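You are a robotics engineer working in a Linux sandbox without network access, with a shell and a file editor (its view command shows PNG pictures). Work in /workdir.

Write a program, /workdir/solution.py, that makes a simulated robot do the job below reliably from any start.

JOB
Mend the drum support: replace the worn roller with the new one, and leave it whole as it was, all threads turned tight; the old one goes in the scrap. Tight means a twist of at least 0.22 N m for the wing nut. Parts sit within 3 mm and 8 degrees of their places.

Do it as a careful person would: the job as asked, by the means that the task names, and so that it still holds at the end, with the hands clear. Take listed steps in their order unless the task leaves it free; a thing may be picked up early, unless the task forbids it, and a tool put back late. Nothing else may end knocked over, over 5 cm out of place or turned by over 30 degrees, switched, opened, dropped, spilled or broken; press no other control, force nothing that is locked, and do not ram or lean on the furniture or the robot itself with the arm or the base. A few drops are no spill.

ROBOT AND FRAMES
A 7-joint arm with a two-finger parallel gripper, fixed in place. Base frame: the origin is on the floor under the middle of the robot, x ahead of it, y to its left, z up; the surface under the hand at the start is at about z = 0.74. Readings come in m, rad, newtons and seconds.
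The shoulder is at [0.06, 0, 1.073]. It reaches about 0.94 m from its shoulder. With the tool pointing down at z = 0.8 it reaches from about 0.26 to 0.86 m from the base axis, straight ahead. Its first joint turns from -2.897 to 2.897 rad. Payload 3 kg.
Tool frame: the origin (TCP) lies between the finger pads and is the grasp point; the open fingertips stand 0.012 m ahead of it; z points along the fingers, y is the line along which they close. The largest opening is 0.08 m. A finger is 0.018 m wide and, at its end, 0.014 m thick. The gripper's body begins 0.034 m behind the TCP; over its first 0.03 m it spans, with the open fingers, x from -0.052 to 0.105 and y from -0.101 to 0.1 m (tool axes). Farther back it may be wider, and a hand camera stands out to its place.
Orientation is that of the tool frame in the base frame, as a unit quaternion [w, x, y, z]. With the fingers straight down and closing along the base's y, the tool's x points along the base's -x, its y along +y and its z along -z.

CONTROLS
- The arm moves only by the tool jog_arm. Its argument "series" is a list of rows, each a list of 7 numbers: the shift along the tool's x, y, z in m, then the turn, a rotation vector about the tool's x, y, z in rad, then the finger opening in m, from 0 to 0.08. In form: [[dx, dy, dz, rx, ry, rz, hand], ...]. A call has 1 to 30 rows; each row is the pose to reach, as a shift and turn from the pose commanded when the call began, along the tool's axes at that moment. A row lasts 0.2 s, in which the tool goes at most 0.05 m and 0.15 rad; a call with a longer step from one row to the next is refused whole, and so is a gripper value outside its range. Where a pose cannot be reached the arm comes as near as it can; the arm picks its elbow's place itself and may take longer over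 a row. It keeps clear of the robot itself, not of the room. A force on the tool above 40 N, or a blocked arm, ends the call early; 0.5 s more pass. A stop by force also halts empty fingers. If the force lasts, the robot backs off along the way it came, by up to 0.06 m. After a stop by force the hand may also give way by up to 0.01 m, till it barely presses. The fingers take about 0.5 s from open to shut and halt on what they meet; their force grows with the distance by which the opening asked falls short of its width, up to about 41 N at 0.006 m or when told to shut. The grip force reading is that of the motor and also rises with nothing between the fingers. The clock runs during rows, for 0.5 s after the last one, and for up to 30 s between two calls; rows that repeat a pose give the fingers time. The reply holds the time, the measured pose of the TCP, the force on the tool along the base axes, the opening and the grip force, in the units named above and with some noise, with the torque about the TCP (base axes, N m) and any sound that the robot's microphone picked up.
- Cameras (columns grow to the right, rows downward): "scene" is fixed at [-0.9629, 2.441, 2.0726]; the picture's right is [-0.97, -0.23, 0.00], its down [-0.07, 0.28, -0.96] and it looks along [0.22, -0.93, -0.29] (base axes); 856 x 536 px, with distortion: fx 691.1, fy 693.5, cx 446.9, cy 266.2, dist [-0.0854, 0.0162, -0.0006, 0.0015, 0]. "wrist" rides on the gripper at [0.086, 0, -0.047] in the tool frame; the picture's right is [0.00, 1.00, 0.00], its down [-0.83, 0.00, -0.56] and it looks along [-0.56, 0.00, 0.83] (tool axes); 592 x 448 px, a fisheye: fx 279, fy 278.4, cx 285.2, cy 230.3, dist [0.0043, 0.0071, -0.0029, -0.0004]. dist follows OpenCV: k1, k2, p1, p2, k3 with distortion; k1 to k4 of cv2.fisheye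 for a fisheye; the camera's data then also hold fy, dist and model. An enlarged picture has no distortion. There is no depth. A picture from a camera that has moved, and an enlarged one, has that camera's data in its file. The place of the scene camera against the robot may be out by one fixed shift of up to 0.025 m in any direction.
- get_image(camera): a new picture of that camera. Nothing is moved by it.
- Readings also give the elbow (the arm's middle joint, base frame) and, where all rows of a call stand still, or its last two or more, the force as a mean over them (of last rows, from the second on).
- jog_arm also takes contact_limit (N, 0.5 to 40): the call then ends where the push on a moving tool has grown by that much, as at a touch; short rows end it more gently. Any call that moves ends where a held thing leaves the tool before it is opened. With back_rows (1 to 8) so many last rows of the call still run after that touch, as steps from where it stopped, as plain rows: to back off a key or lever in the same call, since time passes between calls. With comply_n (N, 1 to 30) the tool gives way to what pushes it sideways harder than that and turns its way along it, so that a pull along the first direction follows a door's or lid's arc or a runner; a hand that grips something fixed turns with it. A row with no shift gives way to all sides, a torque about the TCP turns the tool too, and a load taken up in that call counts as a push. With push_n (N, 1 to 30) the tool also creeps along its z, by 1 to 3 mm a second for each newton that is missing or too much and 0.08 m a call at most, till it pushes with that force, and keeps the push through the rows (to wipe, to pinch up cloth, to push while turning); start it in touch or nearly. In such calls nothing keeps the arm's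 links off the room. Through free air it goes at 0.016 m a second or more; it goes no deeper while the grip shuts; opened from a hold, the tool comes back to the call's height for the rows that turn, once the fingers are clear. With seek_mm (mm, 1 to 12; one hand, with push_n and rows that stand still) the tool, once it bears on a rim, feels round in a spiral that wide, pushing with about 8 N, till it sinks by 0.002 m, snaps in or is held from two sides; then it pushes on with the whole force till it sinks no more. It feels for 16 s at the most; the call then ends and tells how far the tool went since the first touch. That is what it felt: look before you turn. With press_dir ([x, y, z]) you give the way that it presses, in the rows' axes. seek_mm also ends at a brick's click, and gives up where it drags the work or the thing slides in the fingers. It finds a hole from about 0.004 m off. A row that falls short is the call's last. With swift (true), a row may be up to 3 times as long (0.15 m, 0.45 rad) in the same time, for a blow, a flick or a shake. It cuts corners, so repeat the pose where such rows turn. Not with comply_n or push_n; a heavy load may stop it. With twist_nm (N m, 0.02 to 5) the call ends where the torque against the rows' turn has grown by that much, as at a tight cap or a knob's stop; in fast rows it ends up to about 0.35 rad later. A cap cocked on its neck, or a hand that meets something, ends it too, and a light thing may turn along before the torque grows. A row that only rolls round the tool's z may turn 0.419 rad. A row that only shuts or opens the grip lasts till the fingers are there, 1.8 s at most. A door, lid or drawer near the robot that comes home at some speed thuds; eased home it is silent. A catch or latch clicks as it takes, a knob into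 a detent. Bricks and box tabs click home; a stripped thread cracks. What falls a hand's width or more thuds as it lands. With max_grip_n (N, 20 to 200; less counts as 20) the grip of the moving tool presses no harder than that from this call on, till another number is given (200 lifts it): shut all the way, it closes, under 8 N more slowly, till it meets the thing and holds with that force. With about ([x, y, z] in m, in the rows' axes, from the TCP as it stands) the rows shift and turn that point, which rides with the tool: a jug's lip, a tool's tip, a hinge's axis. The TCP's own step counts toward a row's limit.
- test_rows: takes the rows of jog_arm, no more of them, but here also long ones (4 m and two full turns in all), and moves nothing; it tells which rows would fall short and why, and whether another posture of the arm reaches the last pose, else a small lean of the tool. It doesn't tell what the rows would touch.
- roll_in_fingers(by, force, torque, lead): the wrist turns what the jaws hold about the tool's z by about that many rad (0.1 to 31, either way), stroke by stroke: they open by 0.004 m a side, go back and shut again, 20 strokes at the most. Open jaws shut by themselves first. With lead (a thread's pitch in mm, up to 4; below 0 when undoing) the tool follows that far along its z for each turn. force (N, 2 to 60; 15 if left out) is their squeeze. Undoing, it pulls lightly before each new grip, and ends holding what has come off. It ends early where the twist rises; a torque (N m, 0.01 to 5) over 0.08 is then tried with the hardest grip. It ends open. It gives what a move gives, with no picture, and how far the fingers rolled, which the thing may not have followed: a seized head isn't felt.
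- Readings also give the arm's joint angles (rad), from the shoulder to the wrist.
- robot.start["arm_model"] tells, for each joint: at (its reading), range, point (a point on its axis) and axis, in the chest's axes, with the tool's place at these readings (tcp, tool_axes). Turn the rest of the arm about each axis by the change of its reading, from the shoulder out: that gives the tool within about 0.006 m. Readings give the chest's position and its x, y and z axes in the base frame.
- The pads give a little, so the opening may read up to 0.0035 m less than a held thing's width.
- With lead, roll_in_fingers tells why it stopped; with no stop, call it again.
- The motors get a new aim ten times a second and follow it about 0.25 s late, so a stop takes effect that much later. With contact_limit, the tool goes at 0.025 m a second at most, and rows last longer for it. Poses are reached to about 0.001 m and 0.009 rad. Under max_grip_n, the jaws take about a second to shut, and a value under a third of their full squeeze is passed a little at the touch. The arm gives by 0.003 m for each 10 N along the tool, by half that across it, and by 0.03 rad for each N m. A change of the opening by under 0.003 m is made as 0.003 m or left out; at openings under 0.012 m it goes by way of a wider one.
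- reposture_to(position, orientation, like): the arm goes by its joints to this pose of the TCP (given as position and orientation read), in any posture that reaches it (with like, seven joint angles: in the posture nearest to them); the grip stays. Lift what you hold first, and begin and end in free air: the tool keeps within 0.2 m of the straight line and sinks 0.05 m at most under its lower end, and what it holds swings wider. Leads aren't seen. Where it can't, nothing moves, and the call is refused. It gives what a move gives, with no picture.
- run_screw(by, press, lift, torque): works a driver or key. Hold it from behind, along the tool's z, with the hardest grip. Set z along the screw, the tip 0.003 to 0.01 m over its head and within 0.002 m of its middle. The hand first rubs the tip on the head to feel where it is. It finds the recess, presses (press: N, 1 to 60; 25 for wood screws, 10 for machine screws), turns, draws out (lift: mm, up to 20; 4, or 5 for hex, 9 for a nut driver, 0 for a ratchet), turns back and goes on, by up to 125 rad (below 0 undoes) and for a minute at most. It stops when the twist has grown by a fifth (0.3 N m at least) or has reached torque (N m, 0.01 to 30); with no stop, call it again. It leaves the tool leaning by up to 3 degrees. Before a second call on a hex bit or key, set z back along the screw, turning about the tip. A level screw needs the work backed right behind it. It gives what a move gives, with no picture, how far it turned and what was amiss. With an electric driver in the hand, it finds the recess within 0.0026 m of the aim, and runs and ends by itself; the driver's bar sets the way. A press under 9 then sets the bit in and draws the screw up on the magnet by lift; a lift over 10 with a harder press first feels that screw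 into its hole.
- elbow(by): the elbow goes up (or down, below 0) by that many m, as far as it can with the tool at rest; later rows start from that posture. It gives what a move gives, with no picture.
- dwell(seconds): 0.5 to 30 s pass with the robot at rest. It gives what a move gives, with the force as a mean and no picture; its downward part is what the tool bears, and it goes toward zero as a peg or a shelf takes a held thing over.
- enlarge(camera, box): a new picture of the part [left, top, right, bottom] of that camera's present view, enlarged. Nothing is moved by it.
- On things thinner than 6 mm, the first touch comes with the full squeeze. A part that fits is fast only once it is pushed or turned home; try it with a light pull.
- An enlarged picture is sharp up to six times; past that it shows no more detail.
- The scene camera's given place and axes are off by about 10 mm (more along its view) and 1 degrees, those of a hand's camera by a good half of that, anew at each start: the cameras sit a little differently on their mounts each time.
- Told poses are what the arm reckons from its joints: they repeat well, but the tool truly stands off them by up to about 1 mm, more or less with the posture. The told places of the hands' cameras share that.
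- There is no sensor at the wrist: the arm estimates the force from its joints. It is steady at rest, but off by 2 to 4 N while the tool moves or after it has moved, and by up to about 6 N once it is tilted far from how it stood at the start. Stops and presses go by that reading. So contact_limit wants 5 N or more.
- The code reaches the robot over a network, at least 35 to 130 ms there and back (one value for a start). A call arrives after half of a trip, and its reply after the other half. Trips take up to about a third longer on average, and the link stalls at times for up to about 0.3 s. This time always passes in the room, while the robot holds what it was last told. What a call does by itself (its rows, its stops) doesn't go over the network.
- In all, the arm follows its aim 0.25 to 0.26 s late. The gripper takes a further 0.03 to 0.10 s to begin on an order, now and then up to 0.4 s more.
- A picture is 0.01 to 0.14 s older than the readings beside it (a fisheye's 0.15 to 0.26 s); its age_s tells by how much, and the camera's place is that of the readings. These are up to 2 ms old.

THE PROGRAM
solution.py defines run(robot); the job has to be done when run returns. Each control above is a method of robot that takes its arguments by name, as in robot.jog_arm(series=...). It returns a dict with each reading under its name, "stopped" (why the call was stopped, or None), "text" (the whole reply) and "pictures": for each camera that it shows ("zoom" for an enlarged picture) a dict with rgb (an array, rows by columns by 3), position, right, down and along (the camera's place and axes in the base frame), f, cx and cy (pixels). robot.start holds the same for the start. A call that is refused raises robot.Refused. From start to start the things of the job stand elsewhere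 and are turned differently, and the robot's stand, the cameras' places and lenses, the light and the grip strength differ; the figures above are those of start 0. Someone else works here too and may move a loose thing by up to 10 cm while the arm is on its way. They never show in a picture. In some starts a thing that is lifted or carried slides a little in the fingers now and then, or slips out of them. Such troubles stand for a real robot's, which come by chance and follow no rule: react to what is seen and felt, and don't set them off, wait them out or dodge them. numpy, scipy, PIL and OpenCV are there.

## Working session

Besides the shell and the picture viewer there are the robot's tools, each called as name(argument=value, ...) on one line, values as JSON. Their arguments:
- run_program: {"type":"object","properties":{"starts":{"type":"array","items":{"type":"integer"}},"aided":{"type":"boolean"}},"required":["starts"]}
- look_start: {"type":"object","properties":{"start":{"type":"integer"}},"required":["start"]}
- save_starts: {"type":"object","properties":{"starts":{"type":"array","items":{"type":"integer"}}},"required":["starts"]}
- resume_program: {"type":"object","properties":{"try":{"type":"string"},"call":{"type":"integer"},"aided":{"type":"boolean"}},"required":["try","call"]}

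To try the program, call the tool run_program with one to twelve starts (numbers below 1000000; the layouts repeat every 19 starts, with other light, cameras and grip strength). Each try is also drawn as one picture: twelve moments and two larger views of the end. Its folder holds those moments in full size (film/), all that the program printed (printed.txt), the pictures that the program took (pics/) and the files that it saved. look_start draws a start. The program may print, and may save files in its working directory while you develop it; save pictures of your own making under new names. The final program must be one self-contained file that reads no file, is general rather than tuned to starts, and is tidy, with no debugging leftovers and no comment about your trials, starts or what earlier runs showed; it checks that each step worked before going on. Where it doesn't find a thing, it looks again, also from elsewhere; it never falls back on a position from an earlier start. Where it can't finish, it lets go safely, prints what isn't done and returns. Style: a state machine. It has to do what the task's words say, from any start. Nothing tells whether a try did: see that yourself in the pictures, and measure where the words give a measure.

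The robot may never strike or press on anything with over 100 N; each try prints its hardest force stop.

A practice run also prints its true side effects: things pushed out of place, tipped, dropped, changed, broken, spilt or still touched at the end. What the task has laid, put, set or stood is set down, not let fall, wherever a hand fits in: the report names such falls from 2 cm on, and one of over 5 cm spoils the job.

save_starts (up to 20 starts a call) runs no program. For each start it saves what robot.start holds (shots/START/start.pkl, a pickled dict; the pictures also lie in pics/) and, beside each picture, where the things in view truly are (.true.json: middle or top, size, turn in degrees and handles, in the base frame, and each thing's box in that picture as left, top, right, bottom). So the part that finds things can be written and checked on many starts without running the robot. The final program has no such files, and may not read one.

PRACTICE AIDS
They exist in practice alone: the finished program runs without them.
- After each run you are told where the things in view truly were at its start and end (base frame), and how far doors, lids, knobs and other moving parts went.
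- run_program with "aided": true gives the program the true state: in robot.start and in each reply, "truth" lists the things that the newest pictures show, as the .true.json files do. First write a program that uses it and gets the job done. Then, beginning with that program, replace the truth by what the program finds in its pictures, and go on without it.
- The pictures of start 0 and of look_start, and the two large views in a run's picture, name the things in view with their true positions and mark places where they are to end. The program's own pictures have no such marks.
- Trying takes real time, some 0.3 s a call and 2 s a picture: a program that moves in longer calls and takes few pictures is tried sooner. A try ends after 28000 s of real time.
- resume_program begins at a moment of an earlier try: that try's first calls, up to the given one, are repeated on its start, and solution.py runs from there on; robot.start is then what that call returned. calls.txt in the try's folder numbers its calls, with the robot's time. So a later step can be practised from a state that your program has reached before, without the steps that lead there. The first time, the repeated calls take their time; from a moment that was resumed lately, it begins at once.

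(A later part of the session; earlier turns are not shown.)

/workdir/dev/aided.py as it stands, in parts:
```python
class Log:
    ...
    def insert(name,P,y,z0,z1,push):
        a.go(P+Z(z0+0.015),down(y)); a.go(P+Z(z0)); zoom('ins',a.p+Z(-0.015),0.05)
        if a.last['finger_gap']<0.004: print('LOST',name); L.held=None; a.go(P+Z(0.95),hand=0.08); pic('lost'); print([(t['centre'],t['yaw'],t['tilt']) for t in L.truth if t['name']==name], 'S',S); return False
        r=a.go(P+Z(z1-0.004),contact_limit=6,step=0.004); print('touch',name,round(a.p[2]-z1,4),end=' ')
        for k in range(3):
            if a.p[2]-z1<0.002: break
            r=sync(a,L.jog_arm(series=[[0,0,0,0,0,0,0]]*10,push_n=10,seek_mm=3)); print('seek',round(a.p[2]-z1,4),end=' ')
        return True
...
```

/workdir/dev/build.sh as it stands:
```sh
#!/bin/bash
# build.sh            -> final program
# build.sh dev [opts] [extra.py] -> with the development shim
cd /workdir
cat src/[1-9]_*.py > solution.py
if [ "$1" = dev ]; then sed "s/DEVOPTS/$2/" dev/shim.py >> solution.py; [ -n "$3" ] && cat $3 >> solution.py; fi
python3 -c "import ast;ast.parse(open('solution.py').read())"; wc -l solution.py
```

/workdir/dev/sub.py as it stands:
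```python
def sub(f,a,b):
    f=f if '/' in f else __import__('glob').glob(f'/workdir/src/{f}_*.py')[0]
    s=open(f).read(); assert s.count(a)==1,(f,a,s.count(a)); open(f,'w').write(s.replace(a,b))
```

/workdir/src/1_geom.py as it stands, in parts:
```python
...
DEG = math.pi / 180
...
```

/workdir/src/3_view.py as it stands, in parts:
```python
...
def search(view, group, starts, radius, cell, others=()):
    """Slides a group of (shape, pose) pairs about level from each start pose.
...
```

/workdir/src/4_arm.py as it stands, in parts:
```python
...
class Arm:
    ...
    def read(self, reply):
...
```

run_program(starts=[36,38,39,40,42,43,44,45,46,47,48,49], aided=true)

```text
start 36: the program ran to its end; ended at 740 s after 495 calls; force stops 0; side effects: none; picture: runs/024_start36/film.png
truly, at the start (base frame, m): roller middle [0.66, 0.13, 0.764], turned -90.0 degrees; shaft brace middle [0.685, 0.13, 0.795], turned -90.0 degrees; roller middle [0.536, -0.084, 0.752], turned 44.0 degrees; shaft brace middle [0.685, -0.03, 0.795], turned -90.0 degrees; triangle clip middle [0.663, 0.13, 0.78], turned -90.0 degrees; wing nut middle [0.66, 0.13, 0.805], turned -90.0 degrees; triangle clip middle [0.663, -0.03, 0.78], turned -90.0 degrees; wing nut middle [0.66, -0.03, 0.805], turned -90.0 degrees; worn roller middle [0.66, -0.03, 0.764], turned -90.0 degrees; scrap top [0.66, 0.33, 0.744], turned -90.0 degrees
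truly, at the end (base frame, m): roller middle [0.66, 0.13, 0.764], turned -90.0 degrees; shaft brace middle [0.685, 0.13, 0.795], turned -90.0 degrees; roller middle [0.66, -0.03, 0.764], turned 60.0 degrees; shaft brace middle [0.685, -0.03, 0.795], turned -90.0 degrees; triangle clip middle [0.663, 0.13, 0.78], turned -90.0 degrees; wing nut middle [0.66, 0.13, 0.805], turned -90.0 degrees; worn roller middle [0.66, 0.328, 0.756], turned -40.0 degrees; scrap top [0.661, 0.33, 0.744], turned -90.0 degrees; scrap tray middle [0.661, 0.33, 0.754], turned -90.0 degrees; leaflet middle [0.884, 0.13, 0.873], turned -96.0 degrees
The new roller is fitted and made fast; the worn one is in the scrap tray.
calls 495 pics 66 t 740.0

start 38: the program ran to its end; ended at 725 s after 498 calls; force stops 0; side effects: none; picture: runs/024_start38/film.png
truly, at the start (base frame, m): roller middle [0.66, 0.08, 0.764], turned -90.0 degrees; shaft brace middle [0.685, 0.08, 0.795], turned -90.0 degrees; roller middle [0.525, -0.098, 0.752], turned -125.0 degrees; shaft brace middle [0.685, -0.08, 0.795], turned -90.0 degrees; triangle clip middle [0.663, 0.08, 0.78], turned -90.0 degrees; wing nut middle [0.66, 0.08, 0.805], turned -90.0 degrees; triangle clip middle [0.663, -0.08, 0.78], turned -90.0 degrees; wing nut middle [0.66, -0.08, 0.805], turned -90.0 degrees; worn roller middle [0.66, -0.08, 0.764], turned -90.0 degrees; scrap top [0.66, 0.28, 0.744], turned -90.0 degrees
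truly, at the end (base frame, m): roller middle [0.66, 0.08, 0.764], turned -90.0 degrees; shaft brace middle [0.685, 0.08, 0.795], turned -90.0 degrees; roller middle [0.66, -0.08, 0.764], turned -128.0 degrees; shaft brace middle [0.685, -0.08, 0.795], turned -90.0 degrees; triangle clip middle [0.663, 0.08, 0.78], turned -90.0 degrees; wing nut middle [0.66, 0.08, 0.805], turned -90.0 degrees; triangle clip middle [0.663, -0.08, 0.78], turned -91.0 degrees; wing nut middle [0.66, -0.08, 0.805], turned 87.0 degrees; worn roller middle [0.659, 0.279, 0.756], turned -32.0 degrees; scrap top [0.661, 0.28, 0.744], turned -90.0 degrees; scrap tray middle [0.661, 0.28, 0.754], turned -90.0 degrees; leaflet middle [0.939, 0.037, 0.873], turned -101.0 degrees
clip: it has slipped out of the fingers
new roller: it has slipped out of the fingers
The new roller is fitted and made fast; the worn one is in the scrap tray.
calls 498 pics 71 t 724.6

start 39: the program ran to its end; ended at 700 s after 484 calls; force stops 0; side effects: none; picture: runs/024_start39/film.png
truly, at the start (base frame, m): roller middle [0.66, 0.03, 0.764], turned -90.0 degrees; shaft brace middle [0.685, 0.03, 0.795], turned -90.0 degrees; roller middle [0.651, -0.339, 0.752], turned -74.0 degrees; shaft brace middle [0.685, -0.13, 0.795], turned -90.0 degrees; triangle clip middle [0.663, 0.03, 0.78], turned -90.0 degrees; wing nut middle [0.66, 0.03, 0.805], turned -90.0 degrees; triangle clip middle [0.663, -0.13, 0.78], turned -90.0 degrees; wing nut middle [0.66, -0.13, 0.805], turned -90.0 degrees; worn roller middle [0.66, -0.13, 0.764], turned -90.0 degrees; scrap top [0.66, 0.23, 0.744], turned -90.0 degrees
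truly, at the end (base frame, m): roller middle [0.66, 0.03, 0.764], turned -90.0 degrees; shaft brace middle [0.685, 0.03, 0.795], turned -90.0 degrees; roller middle [0.659, -0.13, 0.764], turned -61.0 degrees; shaft brace middle [0.685, -0.13, 0.795], turned -90.0 degrees; triangle clip middle [0.663, 0.03, 0.78], turned -90.0 degrees; wing nut middle [0.66, 0.03, 0.805], turned -90.0 degrees; triangle clip middle [0.663, -0.13, 0.78], turned -90.0 degrees; wing nut middle [0.66, -0.13, 0.805], turned 82.0 degrees; worn roller middle [0.658, 0.229, 0.756], turned -75.0 degrees; scrap top [0.661, 0.23, 0.744], turned -90.0 degrees; scrap tray middle [0.661, 0.23, 0.754], turned -90.0 degrees
The new roller is fitted and made fast; the worn one is in the scrap tray.
calls 484 pics 66 t 700.0

start 40: the program ran to its end; ended at 738 s after 498 calls; force stops 0; side effects: none; picture: runs/024_start40/film.png
truly, at the start (base frame, m): roller middle [0.61, 0.13, 0.764], turned -90.0 degrees; shaft brace middle [0.635, 0.13, 0.795], turned -90.0 degrees; roller middle [0.713, -0.167, 0.752], turned -21.0 degrees; shaft brace middle [0.635, -0.03, 0.795], turned -90.0 degrees; triangle clip middle [0.613, 0.13, 0.78], turned -90.0 degrees; wing nut middle [0.61, 0.13, 0.805], turned -90.0 degrees; triangle clip middle [0.613, -0.03, 0.78], turned -90.0 degrees; wing nut middle [0.61, -0.03, 0.805], turned -90.0 degrees; worn roller middle [0.61, -0.03, 0.764], turned -90.0 degrees; scrap top [0.61, 0.33, 0.744], turned -90.0 degrees
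truly, at the end (base frame, m): roller middle [0.61, 0.13, 0.764], turned -90.0 degrees; shaft brace middle [0.635, 0.13, 0.795], turned -90.0 degrees; roller middle [0.61, -0.03, 0.764], turned -24.0 degrees; shaft brace middle [0.636, -0.03, 0.795], turned -90.0 degrees; triangle clip middle [0.613, 0.13, 0.78], turned -90.0 degrees; wing nut middle [0.61, 0.13, 0.805], turned -90.0 degrees; worn roller middle [0.609, 0.328, 0.756], turned -100.0 degrees; scrap top [0.61, 0.33, 0.744], turned -90.0 degrees; scrap tray middle [0.61, 0.33, 0.754], turned -90.0 degrees; leaflet middle [0.842, 0.123, 0.873], turned -91.0 degrees
brace: it has slipped out of the fingers
worn roller: it has slipped out of the fingers
The new roller is fitted and made fast; the worn one is in the scrap tray.
calls 498 pics 70 t 737.9

start 42: the program ran to its end; ended at 700 s after 491 calls; force stops 0; side effects: none; picture: runs/024_start42/film.png
truly, at the start (base frame, m): roller middle [0.61, 0.03, 0.764], turned -90.0 degrees; shaft brace middle [0.635, 0.03, 0.795], turned -90.0 degrees; roller middle [0.73, -0.11, 0.752], turned -65.0 degrees; shaft brace middle [0.635, -0.13, 0.795], turned -90.0 degrees; triangle clip middle [0.613, 0.03, 0.78], turned -90.0 degrees; wing nut middle [0.61, 0.03, 0.805], turned -90.0 degrees; triangle clip middle [0.613, -0.13, 0.78], turned -90.0 degrees; wing nut middle [0.61, -0.13, 0.805], turned -90.0 degrees; worn roller middle [0.61, -0.13, 0.764], turned -90.0 degrees; scrap top [0.61, 0.23, 0.744], turned -90.0 degrees
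truly, at the end (base frame, m): roller middle [0.61, 0.03, 0.764], turned -90.0 degrees; shaft brace middle [0.635, 0.03, 0.795], turned -90.0 degrees; roller middle [0.61, -0.13, 0.764], turned -66.0 degrees; shaft brace middle [0.634, -0.131, 0.795], turned -90.0 degrees; triangle clip middle [0.613, 0.03, 0.78], turned -90.0 degrees; wing nut middle [0.61, 0.03, 0.805], turned -90.0 degrees; triangle clip middle [0.613, -0.13, 0.78], turned -90.0 degrees; wing nut middle [0.61, -0.13, 0.805], turned 81.0 degrees; worn roller middle [0.609, 0.228, 0.756], turned -30.0 degrees; scrap top [0.611, 0.23, 0.744], turned -90.0 degrees; scrap tray middle [0.611, 0.23, 0.754], turned -90.0 degrees
The new roller is fitted and made fast; the worn one is in the scrap tray.
calls 491 pics 66 t 699.8

start 43: the program ran to its end; ended at 783 s after 518 calls; force stops 0; side effects: none; picture: runs/024_start43/film.png
truly, at the start (base frame, m): roller middle [0.61, 0.03, 0.764], turned -90.0 degrees; shaft brace middle [0.635, 0.03, 0.795], turned -90.0 degrees; roller middle [0.539, -0.312, 0.752], turned -163.0 degrees; shaft brace middle [0.635, -0.13, 0.795], turned -90.0 degrees; triangle clip middle [0.613, 0.03, 0.78], turned -90.0 degrees; wing nut middle [0.61, 0.03, 0.805], turned -90.0 degrees; triangle clip middle [0.613, -0.13, 0.78], turned -90.0 degrees; wing nut middle [0.61, -0.13, 0.805], turned -90.0 degrees; worn roller middle [0.61, -0.13, 0.764], turned -90.0 degrees; scrap top [0.61, 0.23, 0.744], turned -90.0 degrees; leaflet middle [0.822, 0.004, 0.873], turned -94.0 degrees
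truly, at the end (base frame, m): roller middle [0.61, 0.03, 0.764], turned -90.0 degrees; shaft brace middle [0.635, 0.03, 0.795], turned -90.0 degrees; roller middle [0.61, -0.13, 0.764], turned -150.0 degrees; shaft brace middle [0.635, -0.131, 0.795], turned -90.0 degrees; triangle clip middle [0.613, 0.03, 0.78], turned -90.0 degrees; wing nut middle [0.61, 0.03, 0.805], turned -90.0 degrees; triangle clip middle [0.613, -0.13, 0.78], turned -90.0 degrees; worn roller middle [0.609, 0.229, 0.756], turned -30.0 degrees; scrap top [0.61, 0.23, 0.744], turned -90.0 degrees; scrap tray middle [0.61, 0.23, 0.754], turned -90.0 degrees; leaflet middle [0.822, 0.004, 0.873], turned -94.0 degrees
clip: it is not where it was
The new roller is fitted and made fast; the worn one is in the scrap tray.
calls 518 pics 74 t 783.1

start 44: the program ran to its end; ended at 756 s after 512 calls; force stops 0; side effects: none; picture: runs/024_start44/film.png
truly, at the start (base frame, m): roller middle [0.66, 0.13, 0.764], turned -90.0 degrees; shaft brace middle [0.685, 0.13, 0.795], turned -90.0 degrees; roller middle [0.494, -0.162, 0.752], turned -90.0 degrees; shaft brace middle [0.685, -0.03, 0.795], turned -90.0 degrees; triangle clip middle [0.663, 0.13, 0.78], turned -90.0 degrees; wing nut middle [0.66, 0.13, 0.805], turned -90.0 degrees; triangle clip middle [0.663, -0.03, 0.78], turned -90.0 degrees; wing nut middle [0.66, -0.03, 0.805], turned -90.0 degrees; worn roller middle [0.66, -0.03, 0.764], turned -90.0 degrees; scrap top [0.66, 0.33, 0.744], turned -90.0 degrees; scrap tray middle [0.66, 0.33, 0.754], turned -90.0 degrees
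truly, at the end (base frame, m): roller middle [0.66, 0.13, 0.764], turned -90.0 degrees; shaft brace middle [0.685, 0.13, 0.795], turned -90.0 degrees; roller middle [0.66, -0.03, 0.764], turned -78.0 degrees; triangle clip middle [0.663, 0.13, 0.78], turned -90.0 degrees; wing nut middle [0.66, 0.13, 0.805], turned -90.0 degrees; worn roller middle [0.659, 0.328, 0.756], turned -45.0 degrees; scrap top [0.661, 0.33, 0.744], turned -90.0 degrees; scrap tray middle [0.661, 0.33, 0.754], turned -90.0 degrees
The new roller is fitted and made fast; the worn one is in the scrap tray.
calls 512 pics 68 t 755.9

start 45: the program ran to its end; ended at 776 s after 504 calls; force stops 0; side effects: none; picture: runs/024_start45/film.png
truly, at the start (base frame, m): roller middle [0.66, 0.13, 0.764], turned -90.0 degrees; shaft brace middle [0.685, 0.13, 0.795], turned -90.0 degrees; roller middle [0.74, -0.193, 0.752], turned -155.0 degrees; shaft brace middle [0.685, -0.03, 0.795], turned -90.0 degrees; triangle clip middle [0.663, 0.13, 0.78], turned -90.0 degrees; wing nut middle [0.66, 0.13, 0.805], turned -90.0 degrees; triangle clip middle [0.663, -0.03, 0.78], turned -90.0 degrees; wing nut middle [0.66, -0.03, 0.805], turned -90.0 degrees; worn roller middle [0.66, -0.03, 0.764], turned -90.0 degrees; scrap top [0.66, 0.33, 0.744], turned -90.0 degrees
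truly, at the end (base frame, m): roller middle [0.66, 0.13, 0.764], turned -90.0 degrees; shaft brace middle [0.685, 0.13, 0.795], turned -90.0 degrees; triangle clip middle [0.663, 0.13, 0.78], turned -90.0 degrees; wing nut middle [0.66, 0.13, 0.805], turned -90.0 degrees; worn roller middle [0.659, 0.329, 0.756], turned -45.0 degrees; scrap top [0.66, 0.33, 0.744], turned -90.0 degrees; scrap tray middle [0.66, 0.33, 0.754], turned -90.0 degrees
clip: it is not where it was
The new roller is fitted and made fast; the worn one is in the scrap tray.
calls 504 pics 74 t 775.6

start 46: the program ran to its end; ended at 782 s after 530 calls; force stops 0; side effects: none; picture: runs/024_start46/film.png
truly, at the start (base frame, m): roller middle [0.516, 0.559, 0.764], turned -45.0 degrees; shaft brace middle [0.534, 0.576, 0.795], turned -45.0 degrees; roller middle [0.539, 0.311, 0.752], turned 24.0 degrees; shaft brace middle [0.647, 0.463, 0.795], turned -45.0 degrees; triangle clip middle [0.518, 0.56, 0.78], turned -45.0 degrees; wing nut middle [0.516, 0.559, 0.805], turned -45.0 degrees; triangle clip middle [0.631, 0.447, 0.78], turned -45.0 degrees; wing nut middle [0.629, 0.445, 0.805], turned -45.0 degrees; worn roller middle [0.629, 0.445, 0.764], turned -45.0 degrees; scrap top [0.375, 0.7, 0.744], turned -45.0 degrees
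truly, at the end (base frame, m): roller middle [0.516, 0.559, 0.764], turned -45.0 degrees; shaft brace middle [0.534, 0.576, 0.795], turned -45.0 degrees; roller middle [0.629, 0.445, 0.764], turned 40.0 degrees; shaft brace middle [0.647, 0.463, 0.795], turned -45.0 degrees; triangle clip middle [0.518, 0.56, 0.78], turned -45.0 degrees; wing nut middle [0.516, 0.559, 0.805], turned -45.0 degrees; triangle clip middle [0.631, 0.447, 0.78], turned -45.0 degrees; wing nut middle [0.629, 0.445, 0.805], turned -57.0 degrees; worn roller middle [0.374, 0.698, 0.756], turned -45.0 degrees; scrap top [0.375, 0.701, 0.744], turned -45.0 degrees; scrap tray middle [0.375, 0.701, 0.754], turned -45.0 degrees; leaflet middle [0.774, 0.723, 0.873], turned -49.0 degrees
wing nut: it has slipped out of the fingers
The new roller is fitted and made fast; the worn one is in the scrap tray.
calls 530 pics 76 t 781.5

start 47: the program ran to its end; ended at 783 s after 520 calls; force stops 0; side effects: none; picture: runs/024_start47/film.png
truly, at the start (base frame, m): roller middle [0.481, 0.523, 0.764], turned -45.0 degrees; shaft brace middle [0.498, 0.541, 0.795], turned -45.0 degrees; roller middle [0.651, 0.249, 0.752], turned 122.0 degrees; shaft brace middle [0.612, 0.428, 0.795], turned -45.0 degrees; triangle clip middle [0.483, 0.525, 0.78], turned -45.0 degrees; wing nut middle [0.481, 0.523, 0.805], turned -45.0 degrees; triangle clip middle [0.596, 0.412, 0.78], turned -45.0 degrees; wing nut middle [0.594, 0.41, 0.805], turned -45.0 degrees; worn roller middle [0.594, 0.41, 0.764], turned -45.0 degrees; scrap top [0.339, 0.665, 0.744], turned -45.0 degrees
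truly, at the end (base frame, m): roller middle [0.481, 0.523, 0.764], turned -45.0 degrees; shaft brace middle [0.498, 0.541, 0.795], turned -45.0 degrees; roller middle [0.594, 0.41, 0.764], turned 136.0 degrees; shaft brace middle [0.611, 0.427, 0.795], turned -45.0 degrees; triangle clip middle [0.483, 0.525, 0.78], turned -45.0 degrees; wing nut middle [0.481, 0.523, 0.805], turned -45.0 degrees; worn roller middle [0.338, 0.662, 0.756], turned -31.0 degrees; scrap top [0.339, 0.665, 0.744], turned -45.0 degrees; scrap tray middle [0.339, 0.665, 0.754], turned -45.0 degrees
new roller: it is not where it was
The new roller is fitted and made fast; the worn one is in the scrap tray.
calls 520 pics 76 t 783.0

start 48: the program ran to its end; ended at 714 s after 487 calls; force stops 0; side effects: none; picture: runs/024_start48/film.png
truly, at the start (base frame, m): roller middle [0.66, -0.02, 0.764], turned -90.0 degrees; shaft brace middle [0.685, -0.02, 0.795], turned -90.0 degrees; roller middle [0.467, -0.205, 0.752], turned 132.0 degrees; shaft brace middle [0.685, -0.18, 0.795], turned -90.0 degrees; triangle clip middle [0.663, -0.02, 0.78], turned -90.0 degrees; wing nut middle [0.66, -0.02, 0.805], turned -90.0 degrees; triangle clip middle [0.663, -0.18, 0.78], turned -90.0 degrees; wing nut middle [0.66, -0.18, 0.805], turned -90.0 degrees; worn roller middle [0.66, -0.18, 0.764], turned -90.0 degrees; scrap top [0.66, 0.18, 0.744], turned -90.0 degrees; scrap tray middle [0.66, 0.18, 0.754], turned -90.0 degrees
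truly, at the end (base frame, m): roller middle [0.66, -0.02, 0.764], turned -90.0 degrees; shaft brace middle [0.685, -0.02, 0.795], turned -90.0 degrees; roller middle [0.66, -0.18, 0.764], turned 139.0 degrees; shaft brace middle [0.685, -0.18, 0.795], turned -91.0 degrees; triangle clip middle [0.663, -0.02, 0.78], turned -90.0 degrees; wing nut middle [0.66, -0.02, 0.805], turned -90.0 degrees; triangle clip middle [0.663, -0.18, 0.78], turned -90.0 degrees; wing nut middle [0.66, -0.18, 0.805], turned 86.0 degrees; worn roller middle [0.657, 0.179, 0.756], turned -76.0 degrees; scrap top [0.661, 0.18, 0.744], turned -90.0 degrees; scrap tray middle [0.661, 0.18, 0.754], turned -90.0 degrees; leaflet middle [0.951, -0.083, 0.873], turned -106.0 degrees
The new roller is fitted and made fast; the worn one is in the scrap tray.
calls 487 pics 66 t 713.6

start 49: the program ran to its end; ended at 763 s after 534 calls; force stops 0; side effects: none; picture: runs/024_start49/film.png
truly, at the start (base frame, m): roller middle [0.375, 0.629, 0.764], turned -45.0 degrees; shaft brace middle [0.392, 0.647, 0.795], turned -45.0 degrees; roller middle [0.591, 0.421, 0.752], turned 172.0 degrees; shaft brace middle [0.506, 0.534, 0.795], turned -45.0 degrees; triangle clip middle [0.377, 0.631, 0.78], turned -45.0 degrees; wing nut middle [0.375, 0.629, 0.805], turned -45.0 degrees; triangle clip middle [0.49, 0.518, 0.78], turned -45.0 degrees; wing nut middle [0.488, 0.516, 0.805], turned -45.0 degrees; worn roller middle [0.488, 0.516, 0.764], turned -45.0 degrees; scrap top [0.233, 0.771, 0.744], turned -45.0 degrees
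truly, at the end (base frame, m): roller middle [0.375, 0.629, 0.764], turned -45.0 degrees; shaft brace middle [0.392, 0.647, 0.795], turned -45.0 degrees; triangle clip middle [0.377, 0.631, 0.78], turned -45.0 degrees; wing nut middle [0.375, 0.629, 0.805], turned -45.0 degrees; worn roller middle [0.234, 0.769, 0.756], turned 0.0 degrees; scrap top [0.234, 0.771, 0.744], turned -45.0 degrees; scrap tray middle [0.234, 0.771, 0.754], turned -45.0 degrees; leaflet middle [0.575, 0.745, 0.873], turned -39.0 degrees
new roller: it is not where it was
The new roller is fitted and made fast; the worn one is in the scrap tray.
calls 534 pics 75 t 763.1
```

```bash
cd /workdir; python3 - <<'E'
import sys; sys.path.insert(0,'dev')
from sub import sub
sub('6','TIGHTENING_TURN = 28 * DEG','TIGHTENING_TURN = 34 * DEG')
E
cat > dev/fin.py <<'E'
#!/usr/bin/env python3
# dev/fin.py NNN: per run, lowest confirm share, worst error of the last confirms, twists, grips, slips
import sys,re,glob
for d in sorted(glob.glob(f'/workdir/runs/{sys.argv[1]}_*'),key=lambda d:int(d.split('start')[1])):
    L=open(d+'/trace.txt').read().split('\n'); last={}; sh=[]; tw=[]; sl=[]; st=''; extra=0; seek=0
    for l in L:
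        m=re.match(r'([a-z_]+_\w+) call',l)
        if m: st=m.group(1)
        m=re.search(r'confirm (\S+) (.*?) \[(.*?)\] yaw(\S+) tilt(\S+) e\[(.*?)\] dyaw(\S+) ttilt(\S+)',l)
        if m: last[m.group(2)]=(max(abs(float(x)) for x in m.group(6).split()),float(m.group(8))); sh.append((float(m.group(1)),m.group(2).split()[0]))
        if l.startswith('  twist'): tw.append(l.split()[1])
        if 'left the tool' in l: sl.append(st+'@'+re.search(r'p\[.*?, .*?, (.*?)\]',l).group(1))
        if 'seek_mm' in l: seek+=1
    print(d.split('_')[-1],'low',sorted(sh)[:2],'tw',' '.join(tw),'seek',seek,'err',' '.join(f'{k[:2]}{v[0]}/{v[1]:.0f}' for k,v in last.items()),sl or '')
E
chmod +x dev/fin.py; dev/fin.py 024; grep -h "^  grip" runs/024_*/trace.txt | awk '{print}' | python3 -c "
import sys,re
for l in sys.stdin:
    v=re.findall(r'\[(.*?)\]',l); a=[float(x) for x in v[0].split()]; b=[float(x) for x in v[1].split()]
    e=[float(x) for x in v[3].split()] if len(v)>3 else [0]
    if max(map(abs,a))>1.8 or max(map(abs,b[:2]))>3 or (max(map(abs,e))>1.6 and 'clip' not in l): print(l.strip()[:170])"
```

```text
start36 low [(0.66, 'brace'), (0.66, 'worn')] tw 0.21 0.31 0.5 0.49 seek 0 err sc1.4/0 ne0.8/0 wi0.4/0 br0.5/0 cl4.5/0 wo0.4/0 
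start38 low [(0.59, 'scrap'), (0.77, 'brace')] tw 0.24 0.41 0.5 seek 0 err sc4.7/0 ne0.7/0 wi0.7/0 br0.1/0 cl0.4/0 wo0.6/0 ['park_clip@0.767', 'seat_new@0.8366']
start39 low [(0.52, 'scrap'), (0.73, 'new')] tw 0.27 0.46 0.73 seek 0 err sc3.5/0 ne1.2/0 wi0.2/0 br0.9/0 cl0.2/0 wo1.1/0 
start40 low [(0.69, 'scrap'), (0.72, 'new')] tw 0.47 0.44 seek 0 err sc1.9/0 ne1.0/0 wi0.7/0 br0.6/0 cl4.6/0 wo0.5/0 ['park_brace@0.7799', 'scrap_worn@0.849']
start42 low [(0.72, 'clip'), (0.72, 'scrap')] tw 0.24 0.48 0.48 seek 1 err sc2.3/0 ne0.9/0 wi1.0/0 br0.7/0 cl1.0/0 wo0.7/0 
start43 low [(0.58, 'scrap'), (0.72, 'worn')] tw 0.29 0.3 0.38 0.34 0.62 seek 0 err sc3.1/0 ne1.1/0 wi0.7/0 br0.9/0 cl0.7/0 wo0.9/0 
start44 low [(0.59, 'scrap'), (0.63, 'new')] tw 0.09 0.31 0.38 0.39 0.45 seek 1 err sc7.5/0 ne1.1/0 wi0.5/0 br1.1/0 cl3.7/0 wo1.2/0 
start45 low [(0.77, 'scrap'), (0.78, 'wing')] tw 0.26 0.39 0.46 seek 0 err sc1.8/0 ne0.9/0 wi0.8/0 br0.7/0 cl0.5/0 wo1.2/0 
start46 low [(0.66, 'scrap'), (0.79, 'brace')] tw 0.14 0.27 0.49 0.39 seek 1 err sc1.2/0 ne0.8/0 wi0.6/0 br0.5/0 cl4.5/0 wo0.8/0 ['seat_wing@0.8312']
start47 low [(0.56, 'scrap'), (0.68, 'new')] tw 0.12 0.29 0.4 0.39 0.52 seek 0 err sc3.5/0 ne0.7/0 wi0.1/0 br0.4/0 cl0.4/0 wo0.9/0 
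start48 low [(0.63, 'scrap'), (0.78, 'new')] tw 0.33 0.32 0.35 0.43 0.54 seek 1 err sc1.3/0 ne0.9/0 wi0.4/0 br0.5/0 cl4.5/0 wo1.2/0 
start49 low [(0.69, 'scrap'), (0.72, 'brace')] tw 0.32 0.27 0.37 0.43 0.53 seek 2 err sc2.6/0 ne1.1/0 wi0.5/0 br0.2/0 cl0.5/0 wo0.4/0 
grip [-0.3 -0.3  3. ] [ 0.3 -0.3  0.1] brace [ 0.441  -0.0303  0.766 ] yaw-50 tilt0.8 e[-0.  -0.3 -0. ] dyaw-0.6 ttilt0
grip [-1.2 -0.1  0.2] [-0.   0.3 -0.7] new roller [ 0.6614 -0.1308  0.8253] yaw16 tilt0.0 e[ 0.4  0.2 -1.7] dyaw-0.2 ttilt0
grip [1.  0.3 2.8] [-4.  -0.7  6.1] wing nut [ 0.4688 -0.0307  0.7734] yaw80 tilt4.1 e[-2.2 -0.7  0.4] dyaw7.9 ttilt0
grip [-0.4 -0.   3.1] [ 0.3  0.4 -0.4] brace [ 0.6357 -0.0297  0.8156] yaw1 tilt0.0 e[-0.3 -0.7 -0.4] dyaw-0.3 ttilt0
grip [ 0.3  0.2 -1. ] [-0.6 -0.7  5.5] wing nut [ 0.469  -0.1105  0.7777] yaw69 tilt0.7 e[-2.   0.5  0.7] dyaw0.4 ttilt0
grip [-1.4  0.7  1.2] [ 0.2  0.  -0.6] new roller [ 0.6118 -0.1295  0.8252] yaw15 tilt0.0 e[ 0.8  0.5 -1.8] dyaw0.5 ttilt0
grip [-0.6 -0.3  3. ] [-0.5 -0.   0.3] new roller [ 0.6615 -0.0305  0.8231] yaw15 tilt0.8 e[ 1.5 -0.5 -0.9] dyaw-0.4 ttilt0
grip [-0.3 -0.3  1.9] [-0.1 -0.3 -0.1] clip [ 0.6635 -0.0304  0.816 ] yaw-0 tilt0.0 e[ 1.5 -1.4 -1. ] dyaw-0.2 ttilt0
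grip [ 0.1 -0.2  1.9] [ 0.1  0.6 -4.6] wing nut [0.4896 0.4059 0.7751] yaw138 tilt0.6 e[-0.4 -0.1  0.1] dyaw0.1 ttilt0
```

```bash
cd /workdir; dev/build.sh dev "save=1"; df -h /workdir | tail -1; du -sh runs
```

```text
1727 solution.py
/dev/vda        252G   12G   70G  15% /
11G	runs
```

run_program(starts=[50,51,52,53,54,55,56,57,58,59,60,61], aided=true)

```text
start 50: the program ran to its end; ended at 707 s after 485 calls; force stops 0; side effects: none; picture: runs/025_start50/film.png
truly, at the start (base frame, m): roller middle [0.445, 0.559, 0.764], turned -45.0 degrees; shaft brace middle [0.463, 0.576, 0.795], turned -45.0 degrees; roller middle [0.419, 0.441, 0.752], turned -109.0 degrees; shaft brace middle [0.576, 0.463, 0.795], turned -45.0 degrees; triangle clip middle [0.447, 0.561, 0.78], turned -45.0 degrees; wing nut middle [0.445, 0.559, 0.805], turned -45.0 degrees; triangle clip middle [0.56, 0.447, 0.78], turned -45.0 degrees; wing nut middle [0.559, 0.446, 0.805], turned -45.0 degrees; worn roller middle [0.559, 0.446, 0.764], turned -45.0 degrees; scrap top [0.304, 0.7, 0.744], turned -45.0 degrees; scrap tray middle [0.304, 0.7, 0.754], turned -45.0 degrees
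truly, at the end (base frame, m): roller middle [0.445, 0.559, 0.764], turned -45.0 degrees; shaft brace middle [0.463, 0.576, 0.795], turned -45.0 degrees; roller middle [0.558, 0.445, 0.764], turned -112.0 degrees; shaft brace middle [0.577, 0.463, 0.795], turned -46.0 degrees; triangle clip middle [0.447, 0.561, 0.78], turned -45.0 degrees; wing nut middle [0.445, 0.559, 0.805], turned -45.0 degrees; triangle clip middle [0.56, 0.447, 0.78], turned -45.0 degrees; wing nut middle [0.559, 0.446, 0.805], turned 135.0 degrees; worn roller middle [0.305, 0.698, 0.756], turned 0.0 degrees; scrap top [0.304, 0.7, 0.744], turned -45.0 degrees; scrap tray middle [0.304, 0.7, 0.754], turned -45.0 degrees; leaflet middle [0.694, 0.757, 0.873], turned -46.0 degrees
The new roller is fitted and made fast; the worn one is in the scrap tray.
calls 485 pics 67 t 706.9

start 51: the program ran to its end; ended at 721 s after 484 calls; force stops 0; side effects: none; picture: runs/025_start51/film.png
truly, at the start (base frame, m): roller middle [0.516, 0.629, 0.764], turned -45.0 degrees; shaft brace middle [0.534, 0.647, 0.795], turned -45.0 degrees; roller middle [0.721, 0.396, 0.752], turned 51.0 degrees; shaft brace middle [0.647, 0.534, 0.795], turned -45.0 degrees; triangle clip middle [0.518, 0.631, 0.78], turned -45.0 degrees; wing nut middle [0.516, 0.629, 0.805], turned -45.0 degrees; triangle clip middle [0.631, 0.518, 0.78], turned -45.0 degrees; wing nut middle [0.629, 0.516, 0.805], turned -45.0 degrees; worn roller middle [0.629, 0.516, 0.764], turned -45.0 degrees; scrap top [0.375, 0.771, 0.744], turned -45.0 degrees
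truly, at the end (base frame, m): roller middle [0.516, 0.629, 0.764], turned -45.0 degrees; shaft brace middle [0.534, 0.647, 0.795], turned -45.0 degrees; roller middle [0.629, 0.516, 0.764], turned 65.0 degrees; shaft brace middle [0.647, 0.533, 0.795], turned -45.0 degrees; triangle clip middle [0.518, 0.631, 0.78], turned -45.0 degrees; wing nut middle [0.516, 0.629, 0.805], turned -45.0 degrees; triangle clip middle [0.631, 0.518, 0.78], turned -45.0 degrees; wing nut middle [0.629, 0.516, 0.805], turned 133.0 degrees; worn roller middle [0.36, 0.755, 0.756], turned -45.0 degrees; scrap top [0.375, 0.771, 0.744], turned -45.0 degrees; scrap tray middle [0.375, 0.771, 0.754], turned -45.0 degrees; leaflet middle [0.721, 0.809, 0.873], turned -33.0 degrees
brace: it has slipped out of the fingers
The new roller is fitted and made fast; the worn one is in the scrap tray.
calls 484 pics 67 t 720.7

start 52: the program ran to its end; ended at 713 s after 495 calls; force stops 0; side effects: none; picture: runs/025_start52/film.png
truly, at the start (base frame, m): roller middle [0.516, 0.559, 0.764], turned -45.0 degrees; shaft brace middle [0.534, 0.576, 0.795], turned -45.0 degrees; roller middle [0.374, 0.444, 0.752], turned -37.0 degrees; shaft brace middle [0.647, 0.463, 0.795], turned -45.0 degrees; triangle clip middle [0.518, 0.56, 0.78], turned -45.0 degrees; wing nut middle [0.516, 0.559, 0.805], turned -45.0 degrees; triangle clip middle [0.631, 0.447, 0.78], turned -45.0 degrees; wing nut middle [0.629, 0.445, 0.805], turned -45.0 degrees; worn roller middle [0.629, 0.445, 0.764], turned -45.0 degrees; scrap top [0.375, 0.7, 0.744], turned -45.0 degrees; scrap tray middle [0.375, 0.7, 0.754], turned -45.0 degrees
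truly, at the end (base frame, m): roller middle [0.516, 0.559, 0.764], turned -45.0 degrees; shaft brace middle [0.534, 0.576, 0.795], turned -45.0 degrees; roller middle [0.629, 0.445, 0.764], turned -52.0 degrees; shaft brace middle [0.647, 0.463, 0.795], turned -45.0 degrees; triangle clip middle [0.518, 0.56, 0.78], turned -45.0 degrees; wing nut middle [0.516, 0.559, 0.805], turned -45.0 degrees; triangle clip middle [0.631, 0.447, 0.78], turned -45.0 degrees; wing nut middle [0.629, 0.445, 0.805], turned 142.0 degrees; worn roller middle [0.373, 0.697, 0.756], turned -46.0 degrees; scrap top [0.375, 0.701, 0.744], turned -45.0 degrees; scrap tray middle [0.375, 0.701, 0.754], turned -45.0 degrees; leaflet middle [0.755, 0.646, 0.873], turned -44.0 degrees
The new roller is fitted and made fast; the worn one is in the scrap tray.
calls 495 pics 66 t 713.2

start 53: the program ran to its end; ended at 818 s after 550 calls; force stops 1, the hardest at 40 N; side effects: none; picture: runs/025_start53/film.png
truly, at the start (base frame, m): roller middle [0.552, 0.594, 0.764], turned -45.0 degrees; shaft brace middle [0.569, 0.612, 0.795], turned -45.0 degrees; roller middle [0.497, 0.414, 0.752], turned -56.0 degrees; shaft brace middle [0.682, 0.499, 0.795], turned -45.0 degrees; triangle clip middle [0.553, 0.596, 0.78], turned -45.0 degrees; wing nut middle [0.552, 0.594, 0.805], turned -45.0 degrees; triangle clip middle [0.666, 0.483, 0.78], turned -45.0 degrees; wing nut middle [0.665, 0.481, 0.805], turned -45.0 degrees; worn roller middle [0.665, 0.481, 0.764], turned -45.0 degrees; scrap top [0.41, 0.735, 0.744], turned -45.0 degrees
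truly, at the end (base frame, m): roller middle [0.552, 0.594, 0.764], turned -45.0 degrees; shaft brace middle [0.569, 0.612, 0.795], turned -45.0 degrees; roller middle [0.665, 0.481, 0.764], turned -56.0 degrees; shaft brace middle [0.682, 0.498, 0.795], turned -46.0 degrees; triangle clip middle [0.553, 0.596, 0.78], turned -45.0 degrees; wing nut middle [0.552, 0.594, 0.805], turned -45.0 degrees; triangle clip middle [0.662, 0.481, 0.78], turned -105.0 degrees; wing nut middle [0.665, 0.481, 0.805], turned 141.0 degrees; worn roller middle [0.395, 0.719, 0.756], turned -46.0 degrees; scrap top [0.41, 0.736, 0.744], turned -45.0 degrees; scrap tray middle [0.41, 0.736, 0.754], turned -45.0 degrees
clip: it has slipped out of the fingers
clip: it has slipped out of the fingers
The new roller is fitted and made fast; the worn one is in the scrap tray.
calls 550 pics 82 t 818.2

start 54: the program ran to its end; ended at 738 s after 486 calls; force stops 0; side effects: none; picture: runs/025_start54/film.png
truly, at the start (base frame, m): roller middle [0.71, -0.02, 0.764], turned -90.0 degrees; shaft brace middle [0.735, -0.02, 0.795], turned -90.0 degrees; roller middle [0.564, -0.307, 0.752], turned -97.0 degrees; shaft brace middle [0.735, -0.18, 0.795], turned -90.0 degrees; triangle clip middle [0.713, -0.02, 0.78], turned -90.0 degrees; wing nut middle [0.71, -0.02, 0.805], turned -90.0 degrees; triangle clip middle [0.712, -0.18, 0.78], turned -90.0 degrees; wing nut middle [0.71, -0.18, 0.805], turned -90.0 degrees; worn roller middle [0.71, -0.18, 0.764], turned -90.0 degrees; scrap top [0.71, 0.18, 0.744], turned -90.0 degrees; scrap tray middle [0.71, 0.18, 0.754], turned -90.0 degrees
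truly, at the end (base frame, m): roller middle [0.71, -0.02, 0.764], turned -90.0 degrees; shaft brace middle [0.735, -0.02, 0.795], turned -90.0 degrees; roller middle [0.71, -0.18, 0.764], turned -77.0 degrees; triangle clip middle [0.713, -0.02, 0.78], turned -90.0 degrees; wing nut middle [0.71, -0.02, 0.805], turned -90.0 degrees; worn roller middle [0.708, 0.18, 0.756], turned -75.0 degrees; scrap top [0.71, 0.18, 0.744], turned -90.0 degrees; scrap tray middle [0.71, 0.18, 0.754], turned -90.0 degrees; leaflet middle [0.949, -0.031, 0.873], turned -73.0 degrees
The new roller is fitted and made fast; the worn one is in the scrap tray.
calls 486 pics 66 t 738.0

start 55: the program ran to its end; ended at 760 s after 513 calls; force stops 0; side effects: none; picture: runs/025_start55/film.png
truly, at the start (base frame, m): roller middle [0.66, 0.13, 0.764], turned -90.0 degrees; shaft brace middle [0.685, 0.13, 0.795], turned -90.0 degrees; roller middle [0.536, -0.085, 0.752], turned 44.0 degrees; shaft brace middle [0.685, -0.03, 0.795], turned -90.0 degrees; triangle clip middle [0.663, 0.13, 0.78], turned -90.0 degrees; wing nut middle [0.66, 0.13, 0.805], turned -90.0 degrees; triangle clip middle [0.663, -0.03, 0.78], turned -90.0 degrees; wing nut middle [0.66, -0.03, 0.805], turned -90.0 degrees; worn roller middle [0.66, -0.03, 0.764], turned -90.0 degrees; scrap top [0.66, 0.33, 0.744], turned -90.0 degrees
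truly, at the end (base frame, m): roller middle [0.66, 0.13, 0.764], turned -90.0 degrees; shaft brace middle [0.685, 0.13, 0.795], turned -90.0 degrees; roller middle [0.66, -0.03, 0.764], turned 89.0 degrees; triangle clip middle [0.663, 0.13, 0.78], turned -90.0 degrees; wing nut middle [0.66, 0.13, 0.805], turned -90.0 degrees; worn roller middle [0.659, 0.327, 0.756], turned -45.0 degrees; scrap top [0.661, 0.33, 0.744], turned -90.0 degrees; scrap tray middle [0.661, 0.33, 0.754], turned -90.0 degrees; leaflet middle [0.884, 0.129, 0.873], turned -96.0 degrees
new roller: it is not where it was
The new roller is fitted and made fast; the worn one is in the scrap tray.
calls 513 pics 75 t 760.3

start 56: the program ran to its end; ended at 719 s after 508 calls; force stops 0; side effects: none; picture: runs/025_start56/film.png
truly, at the start (base frame, m): roller middle [0.516, 0.559, 0.764], turned -45.0 degrees; shaft brace middle [0.534, 0.576, 0.795], turned -45.0 degrees; roller middle [0.506, 0.33, 0.752], turned 20.0 degrees; shaft brace middle [0.647, 0.463, 0.795], turned -45.0 degrees; triangle clip middle [0.518, 0.56, 0.78], turned -45.0 degrees; wing nut middle [0.516, 0.559, 0.805], turned -45.0 degrees; triangle clip middle [0.631, 0.447, 0.78], turned -45.0 degrees; wing nut middle [0.629, 0.445, 0.805], turned -45.0 degrees; worn roller middle [0.629, 0.445, 0.764], turned -45.0 degrees; scrap top [0.375, 0.7, 0.744], turned -45.0 degrees; scrap tray middle [0.375, 0.7, 0.754], turned -45.0 degrees
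truly, at the end (base frame, m): roller middle [0.516, 0.559, 0.764], turned -45.0 degrees; shaft brace middle [0.534, 0.576, 0.795], turned -45.0 degrees; roller middle [0.629, 0.445, 0.764], turned 33.0 degrees; shaft brace middle [0.646, 0.463, 0.795], turned -46.0 degrees; triangle clip middle [0.518, 0.56, 0.78], turned -45.0 degrees; wing nut middle [0.516, 0.559, 0.805], turned -45.0 degrees; wing nut middle [0.629, 0.445, 0.805], turned 119.0 degrees; worn roller middle [0.373, 0.697, 0.756], turned -46.0 degrees; scrap top [0.375, 0.701, 0.744], turned -45.0 degrees; scrap tray middle [0.375, 0.701, 0.754], turned -45.0 degrees; leaflet middle [0.752, 0.745, 0.873], turned -51.0 degrees
The new roller is fitted and made fast; the worn one is in the scrap tray.
calls 508 pics 66 t 718.6

start 57: the program ran to its end; ended at 747 s after 526 calls; force stops 0; side effects: none; picture: runs/025_start57/film.png
truly, at the start (base frame, m): roller middle [0.66, 0.08, 0.764], turned -90.0 degrees; shaft brace middle [0.685, 0.08, 0.795], turned -90.0 degrees; roller middle [0.525, -0.098, 0.752], turned -125.0 degrees; shaft brace middle [0.685, -0.08, 0.795], turned -90.0 degrees; triangle clip middle [0.663, 0.08, 0.78], turned -90.0 degrees; wing nut middle [0.66, 0.08, 0.805], turned -90.0 degrees; triangle clip middle [0.663, -0.08, 0.78], turned -90.0 degrees; wing nut middle [0.66, -0.08, 0.805], turned -90.0 degrees; worn roller middle [0.66, -0.08, 0.764], turned -90.0 degrees; scrap top [0.66, 0.28, 0.744], turned -90.0 degrees
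truly, at the end (base frame, m): roller middle [0.66, 0.08, 0.764], turned -90.0 degrees; shaft brace middle [0.685, 0.08, 0.795], turned -90.0 degrees; roller middle [0.66, -0.08, 0.764], turned -127.0 degrees; shaft brace middle [0.685, -0.08, 0.795], turned -90.0 degrees; triangle clip middle [0.663, 0.08, 0.78], turned -90.0 degrees; wing nut middle [0.66, 0.08, 0.805], turned -90.0 degrees; triangle clip middle [0.663, -0.08, 0.78], turned -90.0 degrees; worn roller middle [0.659, 0.278, 0.756], turned -45.0 degrees; scrap top [0.661, 0.28, 0.744], turned -90.0 degrees; scrap tray middle [0.661, 0.28, 0.754], turned -90.0 degrees; leaflet middle [0.939, 0.037, 0.873], turned -101.0 degrees
The new roller is fitted and made fast; the worn one is in the scrap tray.
calls 526 pics 66 t 747.0

start 58: the program ran to its end; ended at 759 s after 497 calls; force stops 0; side effects: none; picture: runs/025_start58/film.png
truly, at the start (base frame, m): roller middle [0.66, 0.03, 0.764], turned -90.0 degrees; shaft brace middle [0.685, 0.03, 0.795], turned -90.0 degrees; roller middle [0.651, -0.339, 0.752], turned -74.0 degrees; shaft brace middle [0.685, -0.13, 0.795], turned -90.0 degrees; triangle clip middle [0.663, 0.03, 0.78], turned -90.0 degrees; wing nut middle [0.66, 0.03, 0.805], turned -90.0 degrees; triangle clip middle [0.663, -0.13, 0.78], turned -90.0 degrees; wing nut middle [0.66, -0.13, 0.805], turned -90.0 degrees; worn roller middle [0.66, -0.13, 0.764], turned -90.0 degrees; scrap top [0.66, 0.23, 0.744], turned -90.0 degrees
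truly, at the end (base frame, m): roller middle [0.66, 0.03, 0.764], turned -90.0 degrees; shaft brace middle [0.685, 0.03, 0.795], turned -90.0 degrees; roller middle [0.66, -0.13, 0.764], turned -57.0 degrees; shaft brace middle [0.684, -0.13, 0.795], turned -90.0 degrees; triangle clip middle [0.663, 0.03, 0.78], turned -90.0 degrees; wing nut middle [0.66, 0.03, 0.805], turned -90.0 degrees; triangle clip middle [0.663, -0.13, 0.78], turned -90.0 degrees; wing nut middle [0.66, -0.13, 0.805], turned 89.0 degrees; worn roller middle [0.658, 0.229, 0.756], turned -75.0 degrees; scrap top [0.661, 0.23, 0.744], turned -90.0 degrees; scrap tray middle [0.661, 0.23, 0.754], turned -90.0 degrees
The new roller is fitted and made fast; the worn one is in the scrap tray.
calls 497 pics 66 t 758.7

start 59: the program ran to its end; ended at 713 s after 477 calls; force stops 0; side effects: none; picture: runs/025_start59/film.png
truly, at the start (base frame, m): roller middle [0.61, 0.13, 0.764], turned -90.0 degrees; shaft brace middle [0.635, 0.13, 0.795], turned -90.0 degrees; roller middle [0.713, -0.167, 0.752], turned -21.0 degrees; shaft brace middle [0.635, -0.03, 0.795], turned -90.0 degrees; triangle clip middle [0.613, 0.13, 0.78], turned -90.0 degrees; wing nut middle [0.61, 0.13, 0.805], turned -90.0 degrees; triangle clip middle [0.613, -0.03, 0.78], turned -90.0 degrees; wing nut middle [0.61, -0.03, 0.805], turned -90.0 degrees; worn roller middle [0.61, -0.03, 0.764], turned -90.0 degrees; scrap top [0.61, 0.33, 0.744], turned -90.0 degrees
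truly, at the end (base frame, m): roller middle [0.61, 0.13, 0.764], turned -90.0 degrees; shaft brace middle [0.635, 0.13, 0.795], turned -90.0 degrees; roller middle [0.61, -0.03, 0.764], turned -19.0 degrees; triangle clip middle [0.613, 0.13, 0.78], turned -90.0 degrees; wing nut middle [0.61, 0.13, 0.805], turned -90.0 degrees; worn roller middle [0.61, 0.329, 0.756], turned -46.0 degrees; scrap top [0.61, 0.33, 0.744], turned -90.0 degrees; scrap tray middle [0.61, 0.33, 0.754], turned -90.0 degrees; leaflet middle [0.842, 0.123, 0.873], turned -91.0 degrees
The new roller is fitted and made fast; the worn one is in the scrap tray.
calls 477 pics 66 t 713.0

start 60: the program ran to its end; ended at 721 s after 510 calls; force stops 0; side effects: none; picture: runs/025_start60/film.png
truly, at the start (base frame, m): roller middle [0.41, 0.594, 0.764], turned -45.0 degrees; shaft brace middle [0.428, 0.612, 0.795], turned -45.0 degrees; roller middle [0.675, 0.437, 0.752], turned -168.0 degrees; shaft brace middle [0.541, 0.499, 0.795], turned -45.0 degrees; triangle clip middle [0.412, 0.596, 0.78], turned -45.0 degrees; wing nut middle [0.41, 0.594, 0.805], turned -45.0 degrees; triangle clip middle [0.525, 0.483, 0.78], turned -45.0 degrees; wing nut middle [0.523, 0.481, 0.805], turned -45.0 degrees; worn roller middle [0.523, 0.481, 0.764], turned -45.0 degrees; scrap top [0.269, 0.735, 0.744], turned -45.0 degrees
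truly, at the end (base frame, m): roller middle [0.41, 0.594, 0.764], turned -45.0 degrees; shaft brace middle [0.428, 0.612, 0.795], turned -45.0 degrees; roller middle [0.523, 0.481, 0.764], turned -153.0 degrees; shaft brace middle [0.541, 0.499, 0.795], turned -45.0 degrees; triangle clip middle [0.412, 0.596, 0.78], turned -45.0 degrees; wing nut middle [0.41, 0.594, 0.805], turned -45.0 degrees; triangle clip middle [0.525, 0.483, 0.78], turned -45.0 degrees; wing nut middle [0.523, 0.481, 0.805], turned 134.0 degrees; worn roller middle [0.269, 0.733, 0.756], turned 1.0 degrees; scrap top [0.269, 0.736, 0.744], turned -45.0 degrees; scrap tray middle [0.269, 0.736, 0.754], turned -45.0 degrees; leaflet middle [0.614, 0.78, 0.873], turned -54.0 degrees
The new roller is fitted and made fast; the worn one is in the scrap tray.
calls 510 pics 67 t 720.9

start 61: the program ran to its end; ended at 759 s after 488 calls; force stops 0; side effects: none; picture: runs/025_start61/film.png
truly, at the start (base frame, m): roller middle [0.61, 0.03, 0.764], turned -90.0 degrees; shaft brace middle [0.635, 0.03, 0.795], turned -90.0 degrees; roller middle [0.73, -0.11, 0.752], turned -65.0 degrees; shaft brace middle [0.635, -0.13, 0.795], turned -90.0 degrees; triangle clip middle [0.613, 0.03, 0.78], turned -90.0 degrees; wing nut middle [0.61, 0.03, 0.805], turned -90.0 degrees; triangle clip middle [0.613, -0.13, 0.78], turned -90.0 degrees; wing nut middle [0.61, -0.13, 0.805], turned -90.0 degrees; worn roller middle [0.61, -0.13, 0.764], turned -90.0 degrees; scrap top [0.61, 0.23, 0.744], turned -90.0 degrees
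truly, at the end (base frame, m): roller middle [0.61, 0.03, 0.764], turned -90.0 degrees; shaft brace middle [0.635, 0.03, 0.795], turned -90.0 degrees; roller middle [0.61, -0.13, 0.764], turned -64.0 degrees; shaft brace middle [0.635, -0.131, 0.795], turned -90.0 degrees; triangle clip middle [0.613, 0.03, 0.78], turned -90.0 degrees; wing nut middle [0.61, 0.03, 0.805], turned -90.0 degrees; triangle clip middle [0.613, -0.13, 0.78], turned -90.0 degrees; wing nut middle [0.61, -0.13, 0.805], turned 78.0 degrees; worn roller middle [0.609, 0.229, 0.756], turned -31.0 degrees; scrap top [0.61, 0.23, 0.744], turned -90.0 degrees; scrap tray middle [0.61, 0.23, 0.754], turned -90.0 degrees
clip: it has slipped out of the fingers
The new roller is fitted and made fast; the worn one is in the scrap tray.
calls 488 pics 70 t 759.3
```

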